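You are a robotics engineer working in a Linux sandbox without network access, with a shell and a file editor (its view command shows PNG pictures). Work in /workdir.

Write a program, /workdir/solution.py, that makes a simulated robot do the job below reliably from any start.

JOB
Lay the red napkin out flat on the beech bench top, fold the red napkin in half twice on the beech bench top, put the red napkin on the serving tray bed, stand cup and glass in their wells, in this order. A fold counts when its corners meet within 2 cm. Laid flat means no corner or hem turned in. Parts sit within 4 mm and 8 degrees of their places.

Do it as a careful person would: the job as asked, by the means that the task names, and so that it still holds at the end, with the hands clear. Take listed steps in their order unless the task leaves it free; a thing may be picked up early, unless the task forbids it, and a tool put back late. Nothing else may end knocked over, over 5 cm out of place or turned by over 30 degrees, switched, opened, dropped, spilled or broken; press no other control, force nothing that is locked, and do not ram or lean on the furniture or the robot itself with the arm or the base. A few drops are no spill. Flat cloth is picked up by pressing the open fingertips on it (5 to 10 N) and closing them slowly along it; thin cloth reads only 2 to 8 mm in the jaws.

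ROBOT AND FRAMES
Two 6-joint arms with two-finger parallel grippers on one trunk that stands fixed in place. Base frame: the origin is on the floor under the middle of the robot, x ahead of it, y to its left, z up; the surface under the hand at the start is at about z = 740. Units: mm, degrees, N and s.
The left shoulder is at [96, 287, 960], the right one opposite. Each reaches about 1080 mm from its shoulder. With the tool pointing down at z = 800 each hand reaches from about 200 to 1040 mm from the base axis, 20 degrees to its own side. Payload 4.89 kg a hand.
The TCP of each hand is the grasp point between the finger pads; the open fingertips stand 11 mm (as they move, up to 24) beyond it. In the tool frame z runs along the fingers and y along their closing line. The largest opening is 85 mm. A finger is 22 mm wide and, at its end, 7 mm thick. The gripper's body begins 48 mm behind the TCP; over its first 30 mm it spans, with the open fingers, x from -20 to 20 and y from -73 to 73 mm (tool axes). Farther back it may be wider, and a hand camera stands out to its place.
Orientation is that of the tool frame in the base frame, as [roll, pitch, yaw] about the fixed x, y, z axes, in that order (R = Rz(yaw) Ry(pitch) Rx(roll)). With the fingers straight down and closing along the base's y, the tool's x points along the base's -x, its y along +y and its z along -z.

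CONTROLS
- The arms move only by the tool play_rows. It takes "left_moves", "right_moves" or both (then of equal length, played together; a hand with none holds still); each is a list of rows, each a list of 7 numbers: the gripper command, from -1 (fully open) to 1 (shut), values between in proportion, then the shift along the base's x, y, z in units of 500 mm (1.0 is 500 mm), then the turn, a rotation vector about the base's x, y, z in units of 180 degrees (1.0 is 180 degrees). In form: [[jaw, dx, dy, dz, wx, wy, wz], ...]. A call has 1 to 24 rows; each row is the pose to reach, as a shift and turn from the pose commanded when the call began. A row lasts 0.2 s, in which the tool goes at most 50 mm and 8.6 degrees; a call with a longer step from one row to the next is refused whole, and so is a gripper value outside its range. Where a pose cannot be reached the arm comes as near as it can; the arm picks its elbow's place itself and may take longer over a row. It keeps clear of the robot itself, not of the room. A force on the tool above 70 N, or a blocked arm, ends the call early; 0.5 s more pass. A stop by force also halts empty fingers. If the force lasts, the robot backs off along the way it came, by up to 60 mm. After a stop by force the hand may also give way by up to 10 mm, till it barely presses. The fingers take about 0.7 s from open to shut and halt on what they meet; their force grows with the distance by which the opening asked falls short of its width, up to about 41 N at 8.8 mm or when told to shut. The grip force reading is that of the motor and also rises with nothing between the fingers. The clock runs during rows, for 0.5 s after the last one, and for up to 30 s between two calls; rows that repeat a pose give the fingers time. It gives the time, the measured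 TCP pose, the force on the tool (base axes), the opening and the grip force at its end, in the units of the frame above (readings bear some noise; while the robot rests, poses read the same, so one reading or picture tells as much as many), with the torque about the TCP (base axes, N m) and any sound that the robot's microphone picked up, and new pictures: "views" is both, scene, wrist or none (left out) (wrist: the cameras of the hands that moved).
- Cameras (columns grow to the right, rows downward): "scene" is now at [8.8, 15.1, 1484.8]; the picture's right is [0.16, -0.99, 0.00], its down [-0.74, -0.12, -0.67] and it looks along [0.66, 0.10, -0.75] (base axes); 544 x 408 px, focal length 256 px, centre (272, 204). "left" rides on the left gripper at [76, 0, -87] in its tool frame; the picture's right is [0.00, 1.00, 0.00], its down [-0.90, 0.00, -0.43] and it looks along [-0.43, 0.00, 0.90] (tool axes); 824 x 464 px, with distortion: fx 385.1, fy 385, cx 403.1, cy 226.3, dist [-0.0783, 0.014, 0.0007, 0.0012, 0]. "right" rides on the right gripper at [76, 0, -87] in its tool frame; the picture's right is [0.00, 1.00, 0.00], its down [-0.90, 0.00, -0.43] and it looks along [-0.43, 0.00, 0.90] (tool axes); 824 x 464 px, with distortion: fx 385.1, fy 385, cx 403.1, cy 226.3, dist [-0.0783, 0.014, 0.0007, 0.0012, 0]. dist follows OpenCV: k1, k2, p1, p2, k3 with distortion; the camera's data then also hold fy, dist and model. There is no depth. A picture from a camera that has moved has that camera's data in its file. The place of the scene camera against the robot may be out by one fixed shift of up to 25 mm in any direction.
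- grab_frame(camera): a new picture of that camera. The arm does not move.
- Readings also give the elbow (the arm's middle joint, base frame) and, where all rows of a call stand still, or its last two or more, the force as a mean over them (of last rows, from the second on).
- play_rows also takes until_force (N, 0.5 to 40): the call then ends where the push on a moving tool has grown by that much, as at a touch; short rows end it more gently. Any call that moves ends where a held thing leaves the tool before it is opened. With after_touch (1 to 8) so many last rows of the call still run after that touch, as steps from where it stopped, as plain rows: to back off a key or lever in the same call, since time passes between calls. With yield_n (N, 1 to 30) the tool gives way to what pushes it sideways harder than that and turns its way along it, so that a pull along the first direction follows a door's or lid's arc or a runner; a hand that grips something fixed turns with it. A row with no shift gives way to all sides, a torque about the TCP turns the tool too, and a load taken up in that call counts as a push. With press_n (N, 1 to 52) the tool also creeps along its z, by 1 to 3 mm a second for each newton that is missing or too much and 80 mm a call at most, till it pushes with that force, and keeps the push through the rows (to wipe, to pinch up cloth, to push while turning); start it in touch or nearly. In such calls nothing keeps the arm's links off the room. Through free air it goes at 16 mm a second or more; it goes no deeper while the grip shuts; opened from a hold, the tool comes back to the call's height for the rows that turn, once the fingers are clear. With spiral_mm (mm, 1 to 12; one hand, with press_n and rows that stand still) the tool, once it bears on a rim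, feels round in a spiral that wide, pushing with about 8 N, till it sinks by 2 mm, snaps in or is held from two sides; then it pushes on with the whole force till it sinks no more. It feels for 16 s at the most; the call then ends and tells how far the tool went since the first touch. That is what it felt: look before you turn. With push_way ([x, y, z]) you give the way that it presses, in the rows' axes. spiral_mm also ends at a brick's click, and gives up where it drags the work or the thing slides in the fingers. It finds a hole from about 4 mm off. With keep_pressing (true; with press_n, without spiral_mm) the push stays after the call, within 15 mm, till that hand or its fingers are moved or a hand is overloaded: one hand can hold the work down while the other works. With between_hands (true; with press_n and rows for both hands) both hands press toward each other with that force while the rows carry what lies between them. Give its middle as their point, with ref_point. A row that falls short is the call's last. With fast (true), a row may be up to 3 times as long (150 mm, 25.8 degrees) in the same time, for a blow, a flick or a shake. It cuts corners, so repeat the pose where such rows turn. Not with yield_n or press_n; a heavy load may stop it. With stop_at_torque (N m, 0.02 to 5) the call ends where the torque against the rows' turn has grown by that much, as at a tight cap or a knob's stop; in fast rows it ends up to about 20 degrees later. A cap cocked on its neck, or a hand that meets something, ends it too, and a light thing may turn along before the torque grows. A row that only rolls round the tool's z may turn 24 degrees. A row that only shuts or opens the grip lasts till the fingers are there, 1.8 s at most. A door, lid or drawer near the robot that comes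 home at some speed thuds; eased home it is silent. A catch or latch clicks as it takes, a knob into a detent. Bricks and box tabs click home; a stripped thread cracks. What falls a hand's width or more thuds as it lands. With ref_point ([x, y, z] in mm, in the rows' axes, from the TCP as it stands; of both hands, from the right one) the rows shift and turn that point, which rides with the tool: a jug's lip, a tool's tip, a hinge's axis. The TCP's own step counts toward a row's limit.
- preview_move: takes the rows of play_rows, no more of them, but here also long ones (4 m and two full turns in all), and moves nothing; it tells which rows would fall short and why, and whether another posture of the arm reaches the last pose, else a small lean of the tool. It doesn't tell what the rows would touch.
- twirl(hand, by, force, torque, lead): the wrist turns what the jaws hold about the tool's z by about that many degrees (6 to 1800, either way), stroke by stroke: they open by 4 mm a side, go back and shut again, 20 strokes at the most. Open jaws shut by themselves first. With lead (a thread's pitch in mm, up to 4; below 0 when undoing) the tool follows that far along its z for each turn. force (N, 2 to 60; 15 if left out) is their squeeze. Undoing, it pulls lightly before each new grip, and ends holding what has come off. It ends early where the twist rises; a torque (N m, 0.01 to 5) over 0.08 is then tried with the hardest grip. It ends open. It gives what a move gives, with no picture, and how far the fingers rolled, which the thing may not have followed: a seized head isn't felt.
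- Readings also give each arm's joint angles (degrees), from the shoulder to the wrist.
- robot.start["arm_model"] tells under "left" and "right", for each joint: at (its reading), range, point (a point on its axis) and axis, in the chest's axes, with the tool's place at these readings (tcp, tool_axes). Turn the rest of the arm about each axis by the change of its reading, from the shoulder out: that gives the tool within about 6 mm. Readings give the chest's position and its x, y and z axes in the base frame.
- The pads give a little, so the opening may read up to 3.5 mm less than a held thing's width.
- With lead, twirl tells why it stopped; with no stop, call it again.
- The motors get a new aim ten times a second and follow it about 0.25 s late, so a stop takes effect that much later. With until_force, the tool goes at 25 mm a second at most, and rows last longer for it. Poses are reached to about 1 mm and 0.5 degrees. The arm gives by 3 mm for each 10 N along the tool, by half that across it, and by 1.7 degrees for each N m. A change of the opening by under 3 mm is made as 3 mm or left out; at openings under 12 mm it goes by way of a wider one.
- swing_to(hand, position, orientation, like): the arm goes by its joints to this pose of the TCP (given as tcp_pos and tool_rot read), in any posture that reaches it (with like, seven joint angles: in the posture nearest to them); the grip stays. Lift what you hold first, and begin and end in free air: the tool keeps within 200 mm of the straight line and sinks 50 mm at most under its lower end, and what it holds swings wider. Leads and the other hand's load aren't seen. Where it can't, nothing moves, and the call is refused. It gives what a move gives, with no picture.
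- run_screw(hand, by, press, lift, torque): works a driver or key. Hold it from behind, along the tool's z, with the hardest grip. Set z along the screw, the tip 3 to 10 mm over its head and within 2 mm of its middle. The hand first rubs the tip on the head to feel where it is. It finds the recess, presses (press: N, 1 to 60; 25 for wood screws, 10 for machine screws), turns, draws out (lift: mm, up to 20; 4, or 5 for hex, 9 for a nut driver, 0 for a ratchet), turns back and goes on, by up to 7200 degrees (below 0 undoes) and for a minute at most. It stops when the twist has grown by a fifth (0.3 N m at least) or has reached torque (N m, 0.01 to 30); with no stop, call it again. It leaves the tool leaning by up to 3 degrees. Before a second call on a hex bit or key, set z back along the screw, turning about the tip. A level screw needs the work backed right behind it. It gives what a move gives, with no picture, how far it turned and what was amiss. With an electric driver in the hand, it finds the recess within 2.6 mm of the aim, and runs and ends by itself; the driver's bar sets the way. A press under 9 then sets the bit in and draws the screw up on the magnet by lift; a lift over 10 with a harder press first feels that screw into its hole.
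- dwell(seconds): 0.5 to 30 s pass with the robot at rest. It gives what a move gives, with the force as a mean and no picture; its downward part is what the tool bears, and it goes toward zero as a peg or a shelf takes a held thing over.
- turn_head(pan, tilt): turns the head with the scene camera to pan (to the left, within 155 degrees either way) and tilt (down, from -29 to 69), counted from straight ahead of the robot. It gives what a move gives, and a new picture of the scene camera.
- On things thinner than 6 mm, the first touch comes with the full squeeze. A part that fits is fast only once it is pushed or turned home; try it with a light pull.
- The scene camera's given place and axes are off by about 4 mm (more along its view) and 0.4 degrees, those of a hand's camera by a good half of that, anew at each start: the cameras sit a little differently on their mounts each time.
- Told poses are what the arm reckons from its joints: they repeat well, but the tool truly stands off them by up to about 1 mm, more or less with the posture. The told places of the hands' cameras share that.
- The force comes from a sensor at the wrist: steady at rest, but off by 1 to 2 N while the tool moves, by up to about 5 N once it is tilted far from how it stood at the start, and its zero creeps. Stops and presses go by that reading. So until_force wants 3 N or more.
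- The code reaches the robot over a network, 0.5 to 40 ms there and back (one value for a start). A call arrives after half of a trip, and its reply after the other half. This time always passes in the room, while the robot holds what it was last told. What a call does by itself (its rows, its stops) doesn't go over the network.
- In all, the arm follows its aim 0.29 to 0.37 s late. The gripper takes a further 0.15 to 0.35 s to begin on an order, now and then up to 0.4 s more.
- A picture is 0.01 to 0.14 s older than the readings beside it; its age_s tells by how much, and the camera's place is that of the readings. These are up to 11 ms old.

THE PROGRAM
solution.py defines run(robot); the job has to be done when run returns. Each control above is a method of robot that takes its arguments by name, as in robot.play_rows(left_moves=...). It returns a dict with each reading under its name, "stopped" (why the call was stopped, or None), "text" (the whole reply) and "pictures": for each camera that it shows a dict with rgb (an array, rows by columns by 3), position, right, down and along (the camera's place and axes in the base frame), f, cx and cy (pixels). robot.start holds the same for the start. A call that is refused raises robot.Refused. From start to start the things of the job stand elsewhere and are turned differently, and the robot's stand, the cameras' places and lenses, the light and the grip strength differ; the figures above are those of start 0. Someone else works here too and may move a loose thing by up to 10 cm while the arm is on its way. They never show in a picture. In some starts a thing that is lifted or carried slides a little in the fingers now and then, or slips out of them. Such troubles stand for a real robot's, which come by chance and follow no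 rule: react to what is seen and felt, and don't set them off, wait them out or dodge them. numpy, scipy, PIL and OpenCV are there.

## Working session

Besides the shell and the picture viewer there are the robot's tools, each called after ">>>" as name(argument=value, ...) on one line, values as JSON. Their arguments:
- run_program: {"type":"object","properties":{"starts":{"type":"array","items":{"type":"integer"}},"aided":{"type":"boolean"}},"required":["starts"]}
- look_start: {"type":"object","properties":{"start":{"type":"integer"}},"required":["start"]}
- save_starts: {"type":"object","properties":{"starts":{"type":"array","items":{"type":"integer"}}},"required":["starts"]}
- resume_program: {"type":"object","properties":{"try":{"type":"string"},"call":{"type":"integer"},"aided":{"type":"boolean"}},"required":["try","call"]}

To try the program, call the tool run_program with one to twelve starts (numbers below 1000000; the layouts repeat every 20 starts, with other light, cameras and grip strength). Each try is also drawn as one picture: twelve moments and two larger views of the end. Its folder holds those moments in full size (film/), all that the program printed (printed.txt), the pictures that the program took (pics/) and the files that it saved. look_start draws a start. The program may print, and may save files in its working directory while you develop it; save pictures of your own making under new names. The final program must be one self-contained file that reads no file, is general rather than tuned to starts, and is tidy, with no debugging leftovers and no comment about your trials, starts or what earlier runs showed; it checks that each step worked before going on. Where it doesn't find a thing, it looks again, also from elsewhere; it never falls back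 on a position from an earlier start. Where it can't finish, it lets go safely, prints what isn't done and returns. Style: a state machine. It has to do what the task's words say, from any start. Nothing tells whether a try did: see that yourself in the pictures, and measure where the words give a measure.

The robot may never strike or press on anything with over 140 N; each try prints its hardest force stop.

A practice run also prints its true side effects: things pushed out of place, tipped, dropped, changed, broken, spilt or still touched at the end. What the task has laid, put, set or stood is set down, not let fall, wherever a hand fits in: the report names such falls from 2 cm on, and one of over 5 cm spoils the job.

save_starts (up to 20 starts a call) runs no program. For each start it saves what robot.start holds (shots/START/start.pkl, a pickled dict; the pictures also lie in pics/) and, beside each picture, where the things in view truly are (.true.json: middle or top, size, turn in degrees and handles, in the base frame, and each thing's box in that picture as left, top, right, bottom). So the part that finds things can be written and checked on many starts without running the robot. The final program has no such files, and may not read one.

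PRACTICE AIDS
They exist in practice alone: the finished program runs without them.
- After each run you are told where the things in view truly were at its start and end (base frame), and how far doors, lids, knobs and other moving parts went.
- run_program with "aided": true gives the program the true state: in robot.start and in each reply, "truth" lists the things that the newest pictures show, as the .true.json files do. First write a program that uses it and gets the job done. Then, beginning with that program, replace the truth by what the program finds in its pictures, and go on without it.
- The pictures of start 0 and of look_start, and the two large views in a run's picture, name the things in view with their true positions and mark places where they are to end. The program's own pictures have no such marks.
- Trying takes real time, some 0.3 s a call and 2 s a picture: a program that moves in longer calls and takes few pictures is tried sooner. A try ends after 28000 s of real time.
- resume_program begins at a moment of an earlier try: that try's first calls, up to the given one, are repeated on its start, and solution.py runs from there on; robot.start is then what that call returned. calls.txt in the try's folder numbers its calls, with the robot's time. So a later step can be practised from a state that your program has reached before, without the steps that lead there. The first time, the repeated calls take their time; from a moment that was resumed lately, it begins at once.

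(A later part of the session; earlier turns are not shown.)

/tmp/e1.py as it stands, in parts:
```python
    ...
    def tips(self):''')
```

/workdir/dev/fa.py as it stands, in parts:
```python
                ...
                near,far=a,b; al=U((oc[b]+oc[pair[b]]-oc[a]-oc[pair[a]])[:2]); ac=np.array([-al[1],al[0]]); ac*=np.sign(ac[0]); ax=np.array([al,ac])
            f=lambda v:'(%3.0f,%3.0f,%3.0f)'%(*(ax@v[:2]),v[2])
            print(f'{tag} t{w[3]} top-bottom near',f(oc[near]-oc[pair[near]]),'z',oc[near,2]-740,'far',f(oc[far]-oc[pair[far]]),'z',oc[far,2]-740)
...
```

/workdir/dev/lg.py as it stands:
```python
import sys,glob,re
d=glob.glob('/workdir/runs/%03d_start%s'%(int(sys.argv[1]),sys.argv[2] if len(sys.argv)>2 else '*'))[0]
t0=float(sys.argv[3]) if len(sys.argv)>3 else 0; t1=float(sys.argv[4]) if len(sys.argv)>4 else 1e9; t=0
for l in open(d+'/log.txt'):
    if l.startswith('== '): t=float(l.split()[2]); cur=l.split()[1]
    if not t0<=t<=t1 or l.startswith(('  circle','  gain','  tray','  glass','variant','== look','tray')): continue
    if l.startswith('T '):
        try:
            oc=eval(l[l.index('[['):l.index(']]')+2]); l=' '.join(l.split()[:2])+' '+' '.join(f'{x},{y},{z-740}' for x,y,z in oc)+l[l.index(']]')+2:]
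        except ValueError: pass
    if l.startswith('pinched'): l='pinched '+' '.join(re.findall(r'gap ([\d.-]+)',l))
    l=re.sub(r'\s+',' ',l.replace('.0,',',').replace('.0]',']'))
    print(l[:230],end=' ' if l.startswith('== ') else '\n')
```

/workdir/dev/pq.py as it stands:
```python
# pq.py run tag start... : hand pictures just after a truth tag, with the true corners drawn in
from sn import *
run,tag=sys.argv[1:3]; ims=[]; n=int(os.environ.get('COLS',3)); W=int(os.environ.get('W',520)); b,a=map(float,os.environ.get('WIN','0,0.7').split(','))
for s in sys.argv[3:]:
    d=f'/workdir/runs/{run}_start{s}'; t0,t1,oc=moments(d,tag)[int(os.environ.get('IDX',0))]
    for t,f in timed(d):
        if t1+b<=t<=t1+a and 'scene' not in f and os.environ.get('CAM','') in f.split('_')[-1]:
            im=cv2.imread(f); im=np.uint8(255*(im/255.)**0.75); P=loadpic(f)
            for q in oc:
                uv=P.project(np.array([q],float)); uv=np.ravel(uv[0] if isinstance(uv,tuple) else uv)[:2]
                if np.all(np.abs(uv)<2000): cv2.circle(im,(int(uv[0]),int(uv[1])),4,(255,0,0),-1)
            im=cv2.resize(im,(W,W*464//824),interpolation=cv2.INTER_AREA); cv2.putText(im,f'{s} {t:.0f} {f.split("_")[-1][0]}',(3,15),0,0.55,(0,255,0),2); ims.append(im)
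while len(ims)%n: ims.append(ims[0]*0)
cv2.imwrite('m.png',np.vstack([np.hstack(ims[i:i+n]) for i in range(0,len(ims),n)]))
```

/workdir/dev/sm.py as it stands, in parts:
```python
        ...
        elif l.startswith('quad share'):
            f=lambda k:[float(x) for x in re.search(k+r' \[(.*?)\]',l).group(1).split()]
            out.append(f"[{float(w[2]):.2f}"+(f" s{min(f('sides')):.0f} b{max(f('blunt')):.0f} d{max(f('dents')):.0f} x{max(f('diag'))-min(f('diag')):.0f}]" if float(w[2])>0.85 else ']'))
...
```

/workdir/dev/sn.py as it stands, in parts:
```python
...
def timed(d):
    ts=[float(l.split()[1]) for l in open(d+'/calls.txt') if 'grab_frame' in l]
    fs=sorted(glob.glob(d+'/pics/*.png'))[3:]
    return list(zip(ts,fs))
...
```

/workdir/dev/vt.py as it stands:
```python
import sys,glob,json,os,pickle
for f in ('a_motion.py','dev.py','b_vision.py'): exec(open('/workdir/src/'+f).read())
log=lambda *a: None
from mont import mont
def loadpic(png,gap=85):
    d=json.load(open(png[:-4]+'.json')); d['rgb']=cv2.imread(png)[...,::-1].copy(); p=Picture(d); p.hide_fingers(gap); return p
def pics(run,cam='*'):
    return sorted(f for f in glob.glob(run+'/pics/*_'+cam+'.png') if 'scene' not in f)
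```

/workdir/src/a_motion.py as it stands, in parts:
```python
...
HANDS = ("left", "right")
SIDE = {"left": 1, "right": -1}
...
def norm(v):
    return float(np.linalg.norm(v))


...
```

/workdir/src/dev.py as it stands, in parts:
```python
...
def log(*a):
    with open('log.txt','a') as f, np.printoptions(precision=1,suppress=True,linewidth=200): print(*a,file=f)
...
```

View /workdir/dev/m.png

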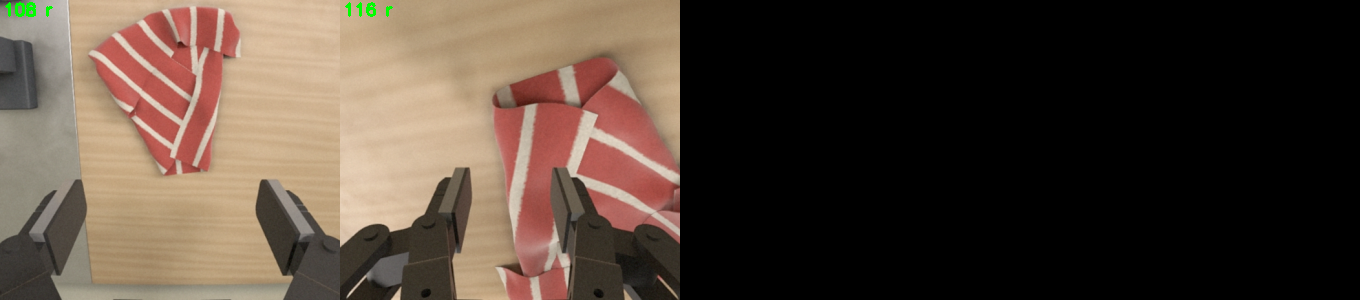

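```bash
cd /workdir/runs; for r in $(seq 78 92); do grep -h '^variant' 0${r}_*/log.txt | sed 's/.layout.*vessels[^]]*\]\]//' | cut -c1-50,200-420 | sed "s/^/$r /" | cut -c1-220; grep -h '^R' 0${r}_*/log.txt | head -7 | cut -c1-150; done | head -90
```

```text
78 variant {'layout': [[382, -346], [1170, 850], [686
R pinched [[-78, 147, 1], [-79, 138, 3], [-79, -144, 1], [-80, -136, 1]] max 292.0 gaps [87.9, 87.9] Fz [30.3, 21.4] M [-0.01, -0.17]
79 variant {'layout': [[382, -346], [1170, 850], [686
R pinched [[-64, 159, 1], [-67, 147, 3], [-78, -148, 1], [-67, -151, 2]] max 311.0 gaps [3.6, 3.3] Fz [1.6, 1.6] M [-0.02, -0.09]
R hang [[-70, -2, 46], [-73, 8, 63], [-80, 0, 62], [-53, -3, 44]] max 33.0 gaps [3.3, 2.7] Fz [0.1, 0.2] M [-0.07, -0.03]
80 variant {'layout': [[382, -346], [1170, 850], [686
R gathered [[-80, 172, 1], [-81, 164, 3], [-74, -172, 1], [-75, -165, 1]] max 345.0 gaps [84.0, 84.3] Fz [0.4, 0.4] M [0.0, -0.08]
R pinched [[-84, 143, 1], [-84, 134, 2], [-77, -143, 1], [-77, -136, 1]] max 287.0 gaps [8.1, 9.9] Fz [5.8, 6.4] M [-0.03, -0.03]
R hang [[49, 30, 1], [-78, 8, 72], [-56, 4, 57], [86, -17, 1]] max 181.0 gaps [7.2, 9.3] Fz [0.6, 0.3] M [-0.03, -0.01]
81 variant {'layout': [[382, -346], [1170, 850], [686
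R gathered [[-79, 167, 1], [-80, 159, 3], [-80, -163, 1], [-80, -156, 1]] max 331.0 gaps [84.0, 84.9] Fz [0.5, -0.2] M [-0.05, -0.11]
R pinched [[-71, 144, 1], [-72, 135, 2], [-79, -138, 1], [-76, -132, 1]] max 283.0 gaps [3.9, 9.9] Fz [0.9, 1.6] M [0.05, -0.07]
R hang [[23, -10, 16], [-65, 8, 74], [-66, 2, 63], [5, -30, 21]] max 108.0 gaps [3.6, 9.6] Fz [0.4, -0.5] M [0.04, -0.01]
82 variant {'layout': [[382, -346], [1170, 850], [686
R first [[-75, 157, 1], [-76, 148, 2], [-71, -156, 1], [-73, -149, 1]] max 314.0 top 34.0 gaps [35.1, 33.9] F [[-0.1, -0.7, 5.9], [2.7, -1.1, 12.8]] r
R more [[-94, 119, 1], [-93, 110, 2], [-77, -115, 1], [-69, -120, 2]] max 241.0 top 43.0 gaps [3.3, 12.9] F [[0.0, 0.1, 0.7], [2.4, 1.7, 10.9]] r [-59
R pinched [[-95, 118, 1], [-93, 109, 2], [-79, -114, 1], [-69, -120, 2]] max 240.0 top 45.0 gaps [3.3, 10.5] F [[0.2, 0.3, 0.7], [1.4, 2.2, 9.1]] r [-
R hang [[-71, -1, 55], [-75, 6, 70], [-44, 0, 51], [-37, 0, 51]] max 43.0 top 239.0 gaps [3.3, 10.5] F [[0.8, 0.2, -0.4], [0.5, 0.9, 0.8]] r [-67.1  -
83 variant {'layout': [[382, -346], [1170, 850], [686
R first [[-77, 151, 1], [-77, 142, 2], [-70, -150, 1], [-72, -143, 1]] max 302.0 top 32.0 gaps [24.0, 24.9] F [[0.3, -0.3, 4.5], [2.2, 0.9, 12.5]] r [
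R more [[-75, 147, 1], [-79, 128, 2], [-57, -144, 1], [-53, -143, 1]] max 293.0 top 36.0 gaps [3.6, 10.8] F [[-0.1, -0.1, 0.8], [0.2, 1.5, 7.6]] r [-6
R pinched [[-78, 143, 1], [-86, 114, 2], [-56, -145, 1], [-53, -143, 1]] max 290.0 top 41.0 gaps [3.6, 3.6] F [[-0.4, 0.2, 1.3], [1.3, 1.0, 1.4]] r [-
R hang [[-35, 0, 46], [-50, 13, 67], [-34, -3, 42], [-24, 0, 38]] max 41.0 top 240.0 gaps [3.6, 3.6] F [[-0.9, -0.4, 0.2], [1.4, 0.8, 0.9]] r [-71.1  
84 variant {'layout': [[382, -346], [1170, 850], [686
R flat [[764, 156, 1], [408, 150, 1], [411, -200, 2], [764, -191, 1]] pairs [347. 350. 501.] top 9.0 gaps [85.2, 85.2]
R quad [352.2 350.7 344.9 356.1] blunt [4.8 2.  3.7 3.9] dents [ 5.3  1.1 11.5 13.9]
R f1 [[452, 162, 1], [434, 151, 1], [441, -204, 1], [456, -192, 1]] pairs [ 19.  21. 366.] top 26.0 gaps [30.0, 84.9]
R quad [174.7 363.6 172.9 344.5] blunt [ 0.5 11.3  3.1  3.2] dents [6.3 0.5 2.9 1.3]
R line [614.3 -20.2] [426.8 -22.9]
R pinched [[-53, 176, 2], [-80, 159, 1], [-76, -164, 1], [-55, -162, 1]] pairs [ 21.  32. 342.] top 19.0 gaps [8.7, 1.2]
85 variant {'layout': [[382, -346], [1170, 850], [686
R f1 [[439, 165, 1], [438, 157, 3], [439, -197, 1], [438, -189, 1]] pairs [  8.   8. 362.] top 16.0 gaps [30.0, 85.2]
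R test right {}
R stop stopped: stopped in row 2 (right hand): the held thing left the tool; the commanded pose is now the measured one
R arched [[-2, -6, 14], [0, -2, 6]] pairs [  9.   9. 352.] top 20.0 gaps [30.0, 38.4]
R unreachable
R test left {}
R arched [[-1, -8, 2], [-1, 1, 1]] pairs [  4.   9. 358.] top 16.0 gaps [38.1, 84.9]
86 variant {'layout': [[382, -346], [1170, 850], [686nd': 'edge', 'op': 56, 'to': 26, 'follow': 1, 'side': 8}}
R f1 [[439, 165, 1], [438, 157, 3], [439, -197, 1], [438, -189, 1]] pairs [  8.   8. 362.] top 16.0 gaps [30.0, 85.2]
R test right {'kind': 'edge'}
R arched [[-8, -2, 1], [-8, 8, 1]] pairs [  9.  10. 360.] top 16.0 gaps [30.0, 37.5]
R gripped [[-3, 4, 12], [-5, 7, 2]] pairs [  9.  11. 354.] top 25.0 gaps [30.0, 1.5]
R lifted [[1, 27, 72], [-8, 7, 1]] pairs [  9.  74. 351.] top 85.0 gaps [30.0, 1.5]
R released [[-10, -2, 2], [-10, 8, 1]] pairs [  9.  10. 360.] top 16.0 gaps [30.0, 19.5]
R test left {'kind': 'edge', 'op': 56, 'to': 26, 'follow': 1, 'side': 8}
87 variant {'layout': [[382, -346], [1170, 850], [686 56}, 'l': {'to': 12, 'D': 42, 'op': 64}}
R f1 [[439, 165, 1], [438, 157, 3], [439, -197, 1], [438, -189, 1]] pairs [  8.   8. 362.] top 16.0 gaps [30.0, 85.2]
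R test right {'to': 12, 'op': 56}
R arched [[-1, -6, 17], [-3, 1, 1]] pairs [  8.  18. 349.] top 23.0 gaps [30.0, 21.9]
R gripped [[9, 2, 29], [-3, -1, 2]] pairs [  8.  30. 344.] top 29.0 gaps [1.5, 85.2]
R lifted [[30, 24, 89], [-2, -1, 2]] pairs [  8.  96. 344.] top 89.0 gaps [1.5, 85.2]
R released [[0, -9, 11], [-2, -3, 2]] pairs [  8.  11. 352.] top 17.0 gaps [19.5, 85.2]
R test left {'to': 12, 'D': 42, 'op': 64}
88 variant {'layout': [[382, -346], [1170, 850], [686 'to': 12, 'op': 64, 'side': 14}, 'l': {'kind': 'edge', 'op': 72, 'to': 12, 'follow': 1, 'side': 35}}
R f1 [[439, 165, 1], [438, 157, 3], [439, -197, 1], [438, -189, 1]] pairs [  8.   8. 362.] top 16.0 gaps [30.0, 85.2]
R test right {'kind': 'edge', 'to': 12, 'op': 64, 'side': 14}
R arched [[2, -7, 2], [0, 3, 1]] pairs [  8.  10. 360.] top 25.0 gaps [30.0, 21.6]
R gripped [[-3, 7, 29], [1, 6, 8]] pairs [  8.  22. 347.] top 29.0 gaps [85.2, 1.5]
R lifted [[-3, 37, 86], [-2, 3, 2]] pairs [  8.  91. 350.] top 88.0 gaps [85.2, 1.5]
R released [[-7, -7, 1], [-7, 4, 1]] pairs [  8.  11. 360.] top 16.0 gaps [85.2, 19.5]
R test left {'kind': 'edge', 'op': 72, 'to': 12, 'follow': 1, 'side': 35}
89 variant {'layout': [[382, -346], [1170, 850], [686]]}
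R f1 [[439, 165, 1], [438, 157, 3], [439, -197, 1], [438, -189, 1]] pairs [  8.   8. 362.] top 16.0 gaps [30.0, 85.2]
R arched [[1, -17, 30], [11, -4, 22]] pairs [  7.  18. 335.] top 30.0 gaps [29.7, 69.9]
90 variant {'layout': [[382, -346], [1170, 850], [686]]}
R f1 [[439, 165, 1], [438, 157, 3], [439, -197, 1], [438, -189, 1]] pairs [  8.   8. 362.] top 16.0 gaps [30.0, 85.2]
R arched [[3, -18, 31], [14, 1, 19]] pairs [  8.  25. 345.] top 31.0 gaps [30.0, 69.9]
R gripped [[7, -22, 22], [23, -4, 24]] pairs [  8.  24. 341.] top 29.0 gaps [45.9, 2.1]
R both [[7, -22, 22], [23, -4, 24]] pairs [  8.  24. 341.] top 28.0 gaps [0.0, 2.1]
R free True [(31, True, True), (62, True, True), (51, True, True), (62, True, True), (59, True, True), (57, True, True)]
R top [[24, 183, 163], [4, 183, 149], [-6, 10, 1], [-7, 18, 1]] pairs [  8.  24. 239.] top 163.0 gaps [0.0, 2.1]
R near [[22, 27, 52], [5, 47, 48], [-6, 10, 1], [-7, 18, 1]] pairs [ 8. 27. 61.] top 52.0 gaps [0.0, 2.1]
91 variant {'layout': [[382, -346], [1170, 850], [686]]}
R f1 [[439, 165, 1], [438, 157, 3], [439, -197, 1], [438, -189, 1]] pairs [  8.   8. 362.] top 16.0 gaps [30.0, 85.2]
R arched [[2, -10, 8], [2, -2, 1]] pairs [  7.  11. 344.] top 25.0 gaps [31.2, 60.0]
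R gripped [[23, -12, 28], [6, -10, 17]] pairs [  7.  20. 336.] top 28.0 gaps [48.3, 2.7]
R spine moved [-1. 11.]
R both [[23, -12, 28], [6, -11, 17]] pairs [  7.  20. 335.] top 28.0 gaps [0.0, 2.7]
R free True [(62, True, True), (83, True, True), (77, True, True), (79, True, True), (58, True, True), (59, True, True)]
92 variant {'layout': [[382, -346], [1170, 850], [686]]}
R flat [[764, 156, 1], [408, 150, 1], [411, -200, 2], [764, -191, 1]] pairs [347. 350. 501.] top 9.0 gaps [85.2, 85.2]
R quad [352.3 350.  345.2 356.1] blunt [5.1 1.8 3.4 3.8] dents [ 5.4  1.  11.2 14.2]
R grips {'left': array([427.6, 110. , 740. , -89.7,   0. ,  -0. ]), 'right': array([ 429.1, -158.3,  740. ,   90.3,    0. ,    0. ])}
R pinched free [[750.0, 156.0, 1.0], [749.0, -190.0, 1.0]] held-free [[-340.0, -14.0, 7.0], [-342.0, -2.0, 0.0]] held-hand [[-18.0, 32.0, 7.0], [-21.0
R hang free [[386.0, 150.0, 56.0], [361.0, -187.0, 51.0]] held-free [[-46.0, -8.0, 333.0], [-22.0, -10.0, 332.0]] held-hand [[-17.0, 33.0, 7.0], [-19.
R drawn free [[518.0, 160.0, 3.0], [510.0, -187.0, 2.0]] held-free [[252.0, -18.0, 113.0], [255.0, -8.0, 108.0]] held-hand [[-15.0, 34.0, 6.0], [-20.0
R top free [[518.0, 160.0, 3.0], [510.0, -187.0, 2.0]] held-free [[56.0, -18.0, 114.0], [57.0, -5.0, 108.0]] held-hand [[-15.0, 34.0, 7.0], [-23.0, -3
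```

```bash
cd /workdir/dev; grep '^== \|^calibrated\|relay side\|heap ends' ../runs/098_start2003/log.txt | cut -c1-110 | tr '\n' ';' | sed 's/== //g'; echo; for s in 2000 2001 2002 2003 2008 2009 2010 2011 2012 2014 2017 2018; do echo -n "$s: "; grep -h '^T inspected\|^T FOLD1\|relay side\|heap ends' ../runs/098_start$s/log.txt | head -14 | awk '/^T/{for(i=1;i<=NF;i++) if($i=="open") printf "%s/%d ",$(i+1),$(i+3)-740} /relay/{printf "RE%d ",$NF} /heap/{printf "H%d ",$(NF-1)}'; echo; done; ls -l --time-style=full-iso ../runs/098_*/film.png | awk '{print $7,$9}'
```

```text
survey 0.0;recover 4.2;survey 7.0;prepare 10.7;calibrated left [635.2 451.7   0.1   1.2] [0.3 0.2] misfit 0.07;calibrated right [ 534.1 -235.4    1.3    0. ] [0.2 0.1] misfit 0.01;clear_workplace 52.0;clear_workplace 81.9;clear_workplace 116.8;look_at_napkin 116.8;inspect 116.8;open_heap 122.0;inspect 135.0;open_heap 137.3;heap ends [660.3 -31. ] [ 688.8 -238. ] [ 602. -110.] 0.0 7.839263617144613;inspect 176.5;relay 181.1;relay side 1 [ 13.7 -12.6  39.4  42.4] [ 602. -110.] -180.0;inspect 206.7;first_fold 214.5;check_first_fold 247.2;check_first_fold 266.7;take_corner 271.7;second_fold 284.5;press_corner 304.9;check_second_fold 320.9;serve_napkin 324.8;check_served 358.8;serve_vessel 362.2;serve_vessel 385.4;recover 403.0;survey 412.2;prepare 417.2;serve_vessel 417.2;serve_vessel 439.2;
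2000: 0.36/39 0.36/37 H0 0.75/32 RE-180 0.97/15 0.43/31 0.43/31 H0 0.46/44 H0 0.55/51 RE-180 0.87/33 
2001: 0.36/39 H0 0.84/36 RE-165 0.99/10 0.51/17 0.51/17 0.51/17 0.51/17 
2002: 0.36/38 0.37/37 H0 0.84/30 RE-180 0.97/15 0.5/17 0.52/16 
2003: 0.36/41 0.36/41 H0 0.8/35 RE-180 0.97/11 0.51/17 0.51/17 
2008: 0.37/39 H0 0.71/32 RE-165 0.82/18 RE-165 0.97/15 0.97/15 RE0 0.98/23 0.5/24 0.5/20 0.5/20 0.5/20 
2009: 0.36/40 H0 0.35/38 0.35/38 H0 0.38/40 H0 0.82/32 RE-180 0.97/21 RE0 0.98/15 0.49/21 0.51/20 
2010: 0.37/39 0.37/38 0.31/39 H0 0.3/42 H0 0.41/30 H0 0.89/26 RE-180 0.97/28 0.5/19 0.51/17 0.3/31 
2011: 0.36/42 H0 0.79/34 RE-165 0.98/13 0.99/10 RE0 0.97/14 RE-180 0.98/11 0.5/18 0.51/17 0.51/17 0.51/17 
2012: 0.37/37 H0 0.8/26 RE-180 0.97/12 0.97/12 RE0 0.97/15 0.97/13 0.48/17 0.49/17 0.27/37 0.24/40 H0 
2014: 0.36/38 H0 0.82/29 RE-180 0.97/17 RE0 0.98/18 RE-180 0.99/12 RE0 0.97/17 RE-180 0.91/21 RE0 
2017: 0.36/40 0.36/38 H0 0.81/39 RE-180 0.98/20 0.48/22 0.49/22 
2018: 0.37/41 H0 0.83/29 RE-165 0.99/13 0.99/13 0.5/18 0.51/17 0.51/16 0.51/16 H0 0.66/38 RE-165 0.97/26 
00:00:00.000000000 ../runs/098_start2000/film.png
00:00:00.000000000 ../runs/098_start2001/film.png
00:00:00.000000000 ../runs/098_start2002/film.png
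00:00:00.000000000 ../runs/098_start2003/film.png
00:00:00.000000000 ../runs/098_start2008/film.png
00:00:00.000000000 ../runs/098_start2009/film.png
00:00:00.000000000 ../runs/098_start2010/film.png
00:00:00.000000000 ../runs/098_start2011/film.png
00:00:00.000000000 ../runs/098_start2012/film.png
00:00:00.000000000 ../runs/098_start2014/film.png
00:00:00.000000000 ../runs/098_start2017/film.png
00:00:00.000000000 ../runs/098_start2018/film.png
```

```bash
cd /workdir/dev; cat > tw.py <<'E'
import sys,glob,re,numpy as np
for d in sorted(glob.glob(f'/workdir/runs/{sys.argv[1]}_start*')):
    order=None
    for l in open(d+'/log.txt'):
        w=l.split()
        if l.startswith('fold2 sides'): c=np.array(eval(l[l.index('[['):])).mean(0)
        if l.startswith('tow ') or l.startswith('pre-turn'): print('     ',l.strip())
        if not l.startswith('T ') or '[[' not in l: continue
        oc=np.array(eval(l[l.index('[['):l.index(']]')+2]),float)
        if w[1]=='hang': held=list(np.argsort(-oc[:,2])[:2]); pair={a:[b for b in ((a+1)%4,(a+3)%4) if b not in held][0] for a in held}
        if w[1]=='corner': near,far=sorted(held,key=lambda k:oc[k,0]); order=[pair[far],far,near,pair[near]]
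        if w[1] in('FOLD2','SERVED') and order:
            a=c-oc[:,:2].mean(0); n=np.linalg.norm(a); a/=n; ax=np.array([a,[-a[1],a[0]]])
            print(d[-4:],w[1].ljust(6),' '.join('(%3.0f,%3.0f,%2.0f)'%(*(ax@(oc[k,:2]-oc[order[0],:2])),oc[k,2]-oc[:,2].min()) for k in order[1:]),'to centre %.0f'%n,l.split('pairs')[1].split()[-1])
E
python3 tw.py 098; python3 tw.py 097; PX=400 HALF=150 COLS=4 python3 sn.py 098 SERVED 2000:0 2002:0 2003:0 2009:0 2014:0 2017:0 2018:0
```

```text
2000 FOLD2  ( -2, 11, 0) ( -0, 28,26) (-15,  8,19) to centre 107 37.7]
2000 FOLD2  ( -4, 12, 0) (  1, 34, 6) (-19, 15, 1) to centre 109 33.9]
      tow 42 turn 85
2000 SERVED ( -5, 12, 0) ( -1, 34, 8) (-21, 21, 0) to centre 107 34.8]
2002 FOLD2  (-15,  7, 0) ( -6, -5, 2) (-18,  7, 3) to centre 110 19.7]
2002 FOLD2  (-15,  7, 0) ( -8, -9, 0) (-20,  7, 0) to centre 112 21.4]
      tow 42 turn -39
2002 SERVED (-13, 10, 0) (-10,-16, 0) (-23, 18, 0) to centre 118 35.7]
2003 FOLD2  (-10, -4, 0) (  5, 23,28) ( -6, 15,17) to centre 108 41.7]
2003 FOLD2  (-10, -4, 0) ( -2, 28,12) ( -5, 18, 3) to centre 109 35.6]
      tow 42 turn -16
2003 SERVED ( -6, -2, 0) (  4, 29,15) (  3, 18, 6) to centre 114 35.6]
2009 FOLD2  (  7, -1, 1) ( 28, 22, 9) ( 21,  4,22) to centre 108 36.1]
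2009 FOLD2  (  2,  0, 1) ( 24, 17, 4) ( 18,  5, 9) to centre 110 30.1]
      pre-turn [0. 0.] -51.800658036148434
2009 FOLD2  (  3,  1, 1) ( 17,  8, 6) ( 20,  6,21) to centre 111 29.4]
      tow 42 turn 7
2009 SERVED (  8,  4, 2) ( 24, 13, 6) ( 31, 20,19) to centre 111 41.1]
2014 FOLD2  ( -4,  2, 0) ( 26, 12,11) (-10,  1, 5) to centre 104 38.2]
2014 FOLD2  ( -4,  1, 0) ( 25, 10, 6) (-10, -1, 9) to centre 104 36.9]
      tow 42 turn 7
2014 SERVED (  0,  0, 0) ( 29, 11, 7) (-18,-21, 1) to centre 107 ]
2017 FOLD2  ( 17,  2, 1) (  3, 15, 0) (  4, 10,17) to centre 109 22.3]
2017 FOLD2  ( 17,  2, 1) ( -2, 10, 0) (  3, 12,11) to centre 111 21.1]
      tow 42 turn -40
2017 SERVED ( 26,  3, 1) (  5,  6, 1) ( 17, 16,11) to centre 112 26.3]
2018 FOLD2  ( 10,  4,16) ( 43,  8,13) ( 22, 38,14) to centre 103 ]
2018 FOLD2  (  9,  6, 8) ( 43,  9,13) ( 22, 38,14) to centre 103 ]
      pre-turn [0. 0.] -158.36985015336768
2018 FOLD2  (  8,  8, 8) ( 39, 16,12) ( 20, 45,15) to centre 102 ]
      tow 42 turn 15
2018 SERVED (  9,  9, 8) ( 33, 20, 7) ( 21, 47,18) to centre 109 54.1]
art5 FOLD2  ( -2, -3, 0) (-19,-10, 1) (-20, -5, 9) to centre 115 22.5]
art5 FOLD2  ( -6, -3, 0) (-23,-18, 0) (-24,-11, 1) to centre 117 29.2]
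      tow 42 turn -55
art5 SERVED ( -6, -2, 1) (-23,-21, 0) (-23, -9, 1) to centre 122 31.1]
art5 SERVED ( -6, -2, 1) (-23,-21, 0) (-24, -7, 0) to centre 125 31.1]
art5 SERVED ( -6, -2, 0) (-23,-21, 0) (-25, -0, 0) to centre 122 31.1]
art5 FOLD2  ( -6, -2, 1) (-22,-19, 1) (-24,  1, 1) to centre 122 29.3]
art5 FOLD2  ( -6, -2, 1) (-22,-19, 1) (-24,  1, 1) to centre 121 29.3]
```

View /workdir/dev/m.png

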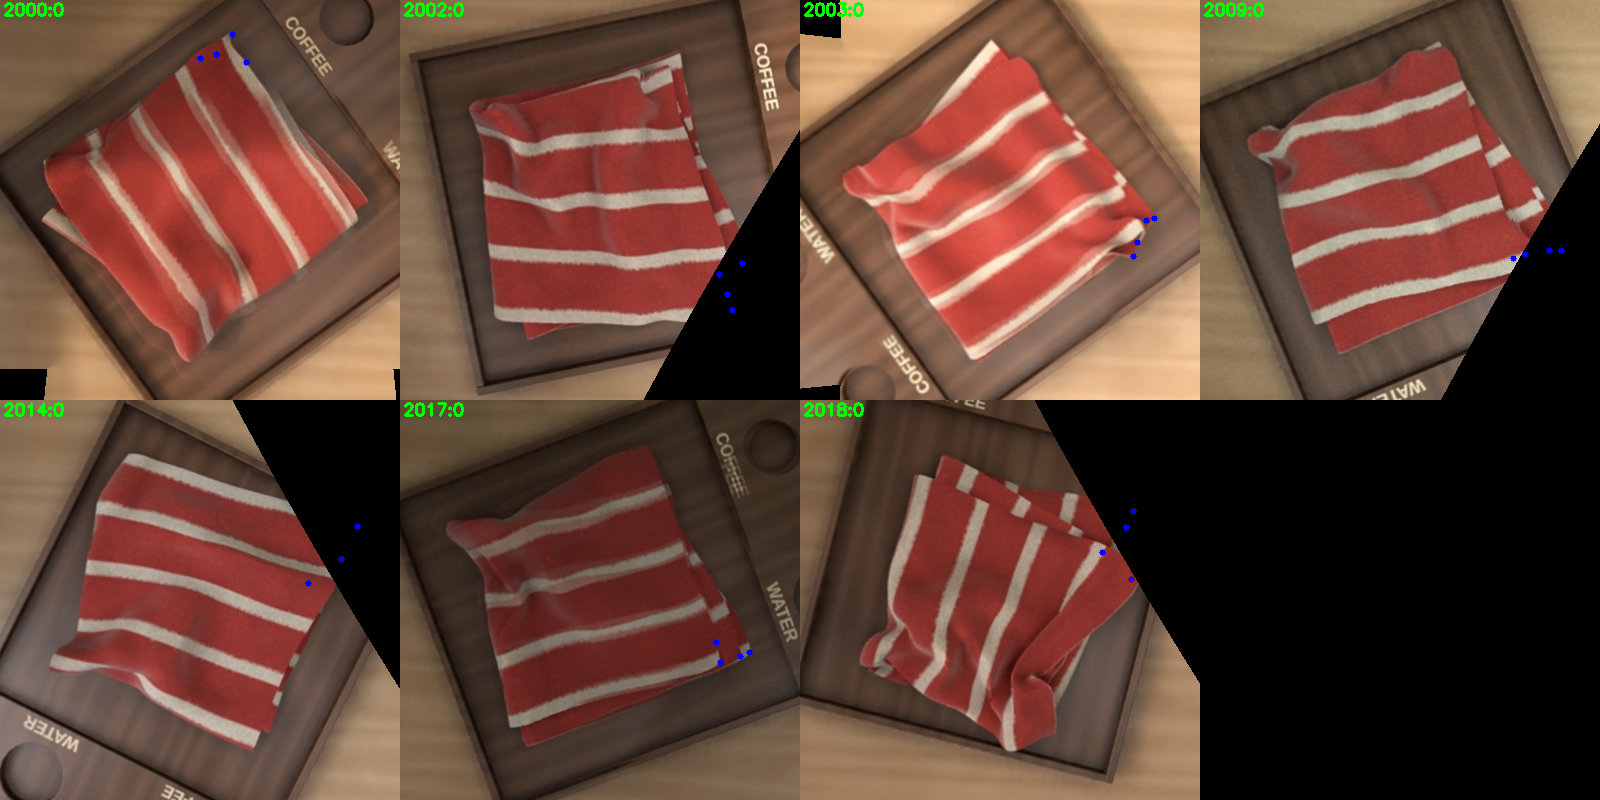

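```bash
cd /workdir/dev; python3 lg.py 72 5 100 400 | grep -v '^calib\|gripped\|touched' | cut -c1-210 | head -24; python3 lg.py 97 5 | sed -n '1,14p' | cut -c1-250; grep -n 'check_served' -A3 ../runs/098_start2014/log.txt | cut -c1-150; awk '$2>578 && $2<600' ../runs/098_start2014/calls.txt | tr '\n' ';'
```

```text
== clear_workplace 119.7  == inspect 119.7  quad share 0.356 sides [267.8 248.5 243.2 83. ] diag [284.3 301.6] blunt [ 3. 18.7 1. 2.1] dents [ 15.3 -11.2 5.5 1.3] corners [[922, -133], [656, -98], [725, -337], 
T inspected 718,-84,1 820,-265,14 783,-164,14 899,-204,9 open 0.36 top 783.0 pairs [ 99.9 103.9 217.3] 
== open_heap 125.0  heap ends [ 661.2 -117.5] [ 923.7 -137. ] [602. -26.] 0.0 85.75154547063872 
pinched 11.1 4.5
T hang 385,49,400 305,94,120 389,-172,129 368,-142,354 open 0.09 top 1160.0 pairs [197.2 228. 349.7] 
== inspect 160.6  quad share 0.764 sides [351.5 277.8 286.2 310.6] diag [437.3 427.2] blunt [ 3.5 2.2 7.8 18.8] dents [-1. -0.6 30.4 20.4] corners [[518, 186], [513, -166], [790, -157], [823, 127]] 
T inspected 802,41,11 516,187,3 510,-165,1 737,-141,2 open 0.76 top 776.0 pairs [193.5 228.3 395.5] 
== relay 166.5  relay side 0 [-14.4 34.4 82.9 49.4] [602. -26.] -180.0 
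pinched 2.7 3.3
T hang 817,148,37 784,139,368 785,-195,366 799,-185,32 open 0.1 top 1116.0 pairs [332.8 333.5 476.4] 
== inspect 195.1  quad share 0.988 sides [358.7 352.6 347.8 346.1] diag [499.9 493.6] blunt [2.3 3.5 1.4 2.5] dents [14.7 10.3 0.2 10.6] corners [[765, 154], [407, 151], [415, -202], [762, -192]] 
T inspected 764,156,1 411,146,6 411,-200,2 764,-190,1 open 0.98 top 752.0 pairs [346. 346. 501.3] 
== square_up 202.7  == inspect 212.5  quad share 0.984 sides [351.8 350.5 345.2 354.6] diag [492.2 499.2] blunt [5.7 1.5 3.9 4. ] dents [ 3.9 2.4 11.7 14.1] corners [[413, 151], [415, -201], [766, -193], [767, 
T inspected 764,156,1 408,150,1 411,-200,2 764,-191,1 open 0.99 top 749.0 pairs [347. 350. 501.3] 
== smooth_corners 217.2  == inspect 225.2  quad share 0.989 sides [354.1 350.5 345.9 357.8] diag [496.1 499.7] blunt [5.3 1.7 4. 4.2] dents [ 5. 1.1 11.6 15. ] corners [[410, 154], [415, -201], [765, -192], [76
T inspected 764,156,1 408,150,1 411,-200,2 764,-191,1 open 0.99 top 749.0 pairs [347. 350. 501.3] 
== first_fold 232.6  F1 plan [514.5 -26. ] {'left': array([588.5, 127.6, 740. , -89.7, 0. , -0. ]), 'right': array([ 590.2, -190.9, 740. , 90.3, 0. , 0. ])} 
pinched 2.1 2.1
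T pinch1 747,160,1 427,152,1 429,-204,1 749,-192,1 open 0.91 top 755.0 pairs [320.1 320.2 483.3] 
T hang 372,164,47 359,156,43 352,-197,43 360,-187,42 open 0.1 top 962.0 pairs [ 12.8 15.8 361.6] 
== check_first_fold 258.9  fold1 sides [175.9 361.5 178.3 355.6] blunt [1.9 3.2 2.7 4.8] dents [ 9.4 3. 5.8 10.3] corners [[615, 151], [440, 163], [440, -198], [618, -205]] 
T FOLD1 439,165,1 438,157,3 439,-197,1 438,-189,1 open 0.51 top 756.0 pairs [ 8.1 8.3 362. ] 
== second_fold 263.3  F2 line [609.1 -16.7] [431.1 -17.3] 90.42456283392686 89.98967282105839 
F2 plan [514.5 -26. ] {'left': array([ 591.1, -16.8, 740. , -179.8, -11. , -0. ]), 'right': array([471.1, -17.2, 740. , 0.2, 11. , 0. ])} 
== inspect 232.6  quad share 0.986 sides [352.4 350.7 345.4 356.1] diag [493.6 499.6] blunt [5.2 2.1 3.8 3.7] dents [ 5.5 1.2 11.2 14.1] corners [[411, 152], [414, -200], [765, -192], [767, 154]] 
T inspected 764,156,1 408,150,1 411,-200,2 764,-191,1 open 0.99 top 749.0 pairs [347. 350. 501.3] 
== first_fold 237.1  F1 plan [452. -20.] right [335. 60.] {'left': array([427.4, 110.4, 740. , -90. , 0. , -0. ]), 'right': array([ 427.6, -158.1, 740. , 90. , 0. , 0. ])} 
pinched 2.4 2.4
T hang 361,156,55 336,149,388 332,-192,383 352,-183,51 open 0.09 top 1136.0 pairs [332.7 334. 479.1] 
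T drawn 452,164,3 624,149,135 618,-191,130 447,-184,2 open 0.58 top 884.0 pairs [213.7 217.3 412. ] 
 corner left [444. 161.] [-8. 6.] 
 corner right [ 450. -188.] [-2. 7.] 
== check_first_fold 272.5  fold1 lengths [356.8 364.7] widths [172. 174.4] share 0.481 blunt [2.7 5.9 2.8 2. ] dents [10.4 7. 6.7 12.1] corners [[448, 163], [620, 162], [447, -194], [621, -203]] overhang -66 slant -90 
T FOLD1 448,164,4 446,156,8 448,-190,1 447,-185,1 open 0.49 top 758.0 pairs [ 5.1 9.2 354. ] 
== check_first_fold 291.6  fold1 lengths [365.2 365.2] widths [176.8 176.8] share 0.457 blunt [1.2 0.5 6.5 2.7] dents [-2.3 8.8 6.5 7.5] corners [[322, 48], [405, 205], [655, -102], [738, 55]] overhang 60 slant -24 
T FOLD1 343,50,-30 337,44,2 653,-98,1 647,-97,1 open 0.49 top 757.0 pairs [ 6.1 33.1 346.4] 
== check_first_fold 307.8  fold1 lengths [363.2 363.2] widths [175.7 175.7] share 0.462 blunt [1.2 0.3 6.3 2.8] dents [-3.7 7.3 6.6 7.6] corners [[328, 65], [418, 216], [649, -105], [739, 46]] overhang 54 slant -28 
T FOLD1 341,66,-25 339,61,2 647,-101,1 641,-100,1 open 0.49 top 756.0 pairs [ 6.1 27.5 349.6] 
150:== check_served 603.3
151-fold2 sides [164.4 185.9 179.7 156.9] share 0.227 blunt [0.  6.1 3.3 6.9] dents [  7.5   5.3   3.4 117.9] corners [[613.0, 351.0], [540.0, 204.0],
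152-T SERVED t 607.0 [[709, 130, 748], [684, 142, 747], [684, 142, 747], [666, 167, 754]] open 0.25 top 782.0 pairs [ 0.  27.7 57. ]
153-served off [18.  -4.9] along/left [-10.3 -15.6] turn 2.9 beyond -3
288 580.8 s play_rows;289 582.9 s play_rows;290 582.9 s grab_frame;291 584.2 s play_rows;292 590.1 s play_rows;293 595.6 s play_rows;
```

```bash
cd /workdir/dev; cat > k1.py <<'E'
from sn import *
for d in sorted(glob.glob(f'/workdir/runs/{sys.argv[1]}_start*')):
    L=open(d+'/log.txt').read().split('\n'); T=timed(d)
    for i,l in enumerate(L):
        if not l.startswith('T drawn'): continue
        t=float(l.split()[3]); oc=np.array(eval(l[l.index('[['):l.index(']]')+2]),float)
        fin=next(x for x in L[i:] if x.startswith('T FOLD1')); fc=np.array(eval(fin[fin.index('[['):fin.index(']]')+2]),float)
        est={h:np.array(re.findall(r'\[(.*?)\]',next(x for x in L[i:] if x.startswith('  corner '+h)))[0].split(),float) for h in HANDS}
        up=np.argsort(-oc[:,2]); tips={}
        for h in HANDS:
            P=loadpic(next(f for tt,f in T if tt>=t-0.05 and f.endswith(h+'.png')))
            cz=P.axes[2]; cy=P.axes[0]; z=0.9*cz-0.43*P.axes[1]; z/=norm(z); x=np.cross(cy,z); tips[h]=P.origin-76*x+(87+24)*z
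        excess=(est['left']-est['right']-tips['left'][:2]+tips['right'][:2])[1]; inset=max(37,excess/2-5)
        out=d[-4:]
        for h in HANDS:
            s=SIDE[h]; k=max(up[:2],key=lambda k:s*oc[k,1]); b=max(up[2:],key=lambda k:s*oc[k,1]); f=lambda v:'(%3.0f,%3.0f,%3.0f)'%(v[0],s*v[1],v[2] if len(v)>2 else 0)
            land=np.r_[est[h]+(25,-s*inset),754]; inh=oc[k]-tips[h]
            out+=f' |{h[0]} inhand {f(inh)} kick {f(fc[k]-land-inh)} est-true {f(est[h]-oc[b,:2])} bot moved {f(fc[b]-oc[b])} err {f(fc[k]-fc[b])}\n    '
        print(out.rstrip(),'inset %.0f excess %.0f'%(inset,excess))
E
python3 k1.py 098; COLS=4 W=400 WIN=-0.1,0.7 python3 pq.py 098 drawn 2000 2001 2002 2003 2009 2010 2012 2017
```

```text
2000 |l inhand ( -5, 32,  3) kick (-15,  1,-10) est-true ( -3,  6,  0) bot moved ( -1,  3, -5) err (  3, -1,  1)
     |r inhand ( -8, 34,-13) kick ( 28,  9,  2) est-true ( -1, 23,  0) bot moved (  0, -1,  0) err ( 44, 30,  2) inset 37 excess 45
2000 |l inhand (-13, 32,  1) kick ( -0,  3,-12) est-true ( -8,  3,  0) bot moved ( -3,  2,  0) err (  7, -1,  2)
     |r inhand ( -7, 38,  1) kick (-16, -2,-11) est-true ( -5,  1,  0) bot moved ( -4, -0, -9) err (  1, -0,  1) inset 37 excess 75
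2001 |l inhand ( -9, 33,  1) kick ( -8, -1,-10) est-true ( -2,  5,  0) bot moved ( -3,  0,  0) err (  9,  0, -4)
     |r inhand (-17, 35,  1) kick ( -7,  2,-14) est-true (  1,  4,  0) bot moved (  0, -0,  0) err (  2,  4, -1) inset 37 excess 79
2002 |l inhand (-20, 31,  3) kick ( -3,  5,-13) est-true (  0,  2,  0) bot moved ( -7,  1,  0) err (  9,  0,  3)
     |r inhand (-16, 35, -2) kick (-12,  1,-11) est-true ( -7,  4,  0) bot moved (  4, -0,  1) err (-14,  3, -4) inset 37 excess 84
2003 |l inhand ( -7, 30,  3) kick ( -9,  2,-12) est-true ( -4,  5,  0) bot moved ( -1,  1, -1) err (  6, -1,  2)
     |r inhand (-18, 37,  3) kick ( -9,  2,-16) est-true ( -3,  4,  0) bot moved (  0, -0,  1) err ( -5,  6, -3) inset 37 excess 74
2008 |l inhand ( -6, 33, 20) kick (-17,  2,-20) est-true ( -7,  3,  0) bot moved (  0,  4,  0) err ( -5, -3, 13)
     |r inhand (-12, 38, -1) kick ( -6,-11, -9) est-true (-12,  1,  0) bot moved (-10,  1, -9) err (  5,-10, -4) inset 37 excess 84
2009 |l inhand ( -3, 16, 17) kick (-21,  9,-11) est-true ( -5,  8,  0) bot moved (  0,  5,  2) err ( -4, -9, 17)
     |r inhand ( -9, 35,  0) kick ( -2, -1, -8) est-true ( -7, -0,  0) bot moved ( -5, -0, -5) err ( 12, -3,  2) inset 37 excess 80
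2010 |l inhand (-16, 33,  6) kick (-12, -9,-18) est-true ( -6, -2,  0) bot moved (  1,  0,  0) err (-10,-23,  1)
     |r inhand (-18, 52, 24) kick (-13,  4,-37) est-true (-11, -2,  0) bot moved ( -5,  2,-10) err (-12,  7,  0) inset 45 excess 100
2010 |l inhand ( -7, 32,  2) kick (-12,  2,-10) est-true ( -7, -1,  0) bot moved (-12,  1,  0) err ( 11, -5,  5)
     |r inhand (  9, 45,  8) kick (-22,  0,-13) est-true ( -4,  3,  0) bot moved (  2,  3,  0) err (  6,  8,  8) inset 37 excess 79
2011 |l inhand ( -6, 33, -1) kick ( -6,  1,-10) est-true ( -5,  3,  0) bot moved ( -4, -1, -1) err ( 12,  1, -8)
     |r inhand (-19, 33, -2) kick ( -4,  4,-11) est-true ( -2,  4,  0) bot moved ( -3, -0, -8) err (  3,  4,  0) inset 37 excess 79
2011 |l inhand (-22, 26, -5) kick (  4,  3, -8) est-true ( -1,  2,  0) bot moved ( 19, -2, -2) err (-13, -8, -3)
     |r inhand ( -5, 22,-11) kick (-28,  1, -1) est-true ( -3, -4,  0) bot moved (-28,  5,  1) err ( 17,-27, -3) inset 41 excess 92
2012 |l inhand (-13, 20, 12) kick (-32, 10,-18) est-true ( -2, -3,  0) bot moved (-22,  5, -1) err (  0,-15,  6)
     |r inhand (-12, 42,  4) kick (-10, -6,-17) est-true ( -6,  3,  0) bot moved (  7, -2, -9) err (-10,  4, -1) inset 37 excess 77
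2014 |l inhand (  9, 23, 28) kick (-38, 11,-33) est-true (  6, -1,  0) bot moved ( -7,  1,  2) err (  9, -7,  5)
     |r inhand (-12, 44,  3) kick (-16, -5, -9) est-true (  5,  1,  0) bot moved (  5, -0,  0) err ( -3,  1,  7) inset 39 excess 88
2017 |l inhand ( -3, 19, 15) kick (-21, 13, -7) est-true (  3,  6,  0) bot moved (  0,  0,  0) err (  4,  1, 21)
     |r inhand ( -1, 33,  0) kick (-10, -5, -8) est-true ( -8,  3,  0) bot moved ( -5,  1,  0) err ( 11, -7,  0) inset 37 excess 83
2018 |l inhand ( -8, 32,  1) kick (-12,  2,-11) est-true (  3, -3,  0) bot moved ( -2,  0, -1) err ( 10, -6, -3)
     |r inhand (-20, 32,  2) kick ( -6,  4,-15) est-true ( -3,  4,  0) bot moved ( -1, -1, -1) err ( -3,  4, -2) inset 37 excess 78
2018 |l inhand ( 10, 30, 20) kick (-16, -2, -4) est-true (  4,  2,  0) bot moved ( -2,  0,  0) err ( 25,-15, 29)
     |r inhand ( -4, 21, 14) kick (-21, -6,-13) est-true ( -9,  3,  0) bot moved (  0,  1,  0) err ( -9,-27,  9) inset 45 excess 99
```

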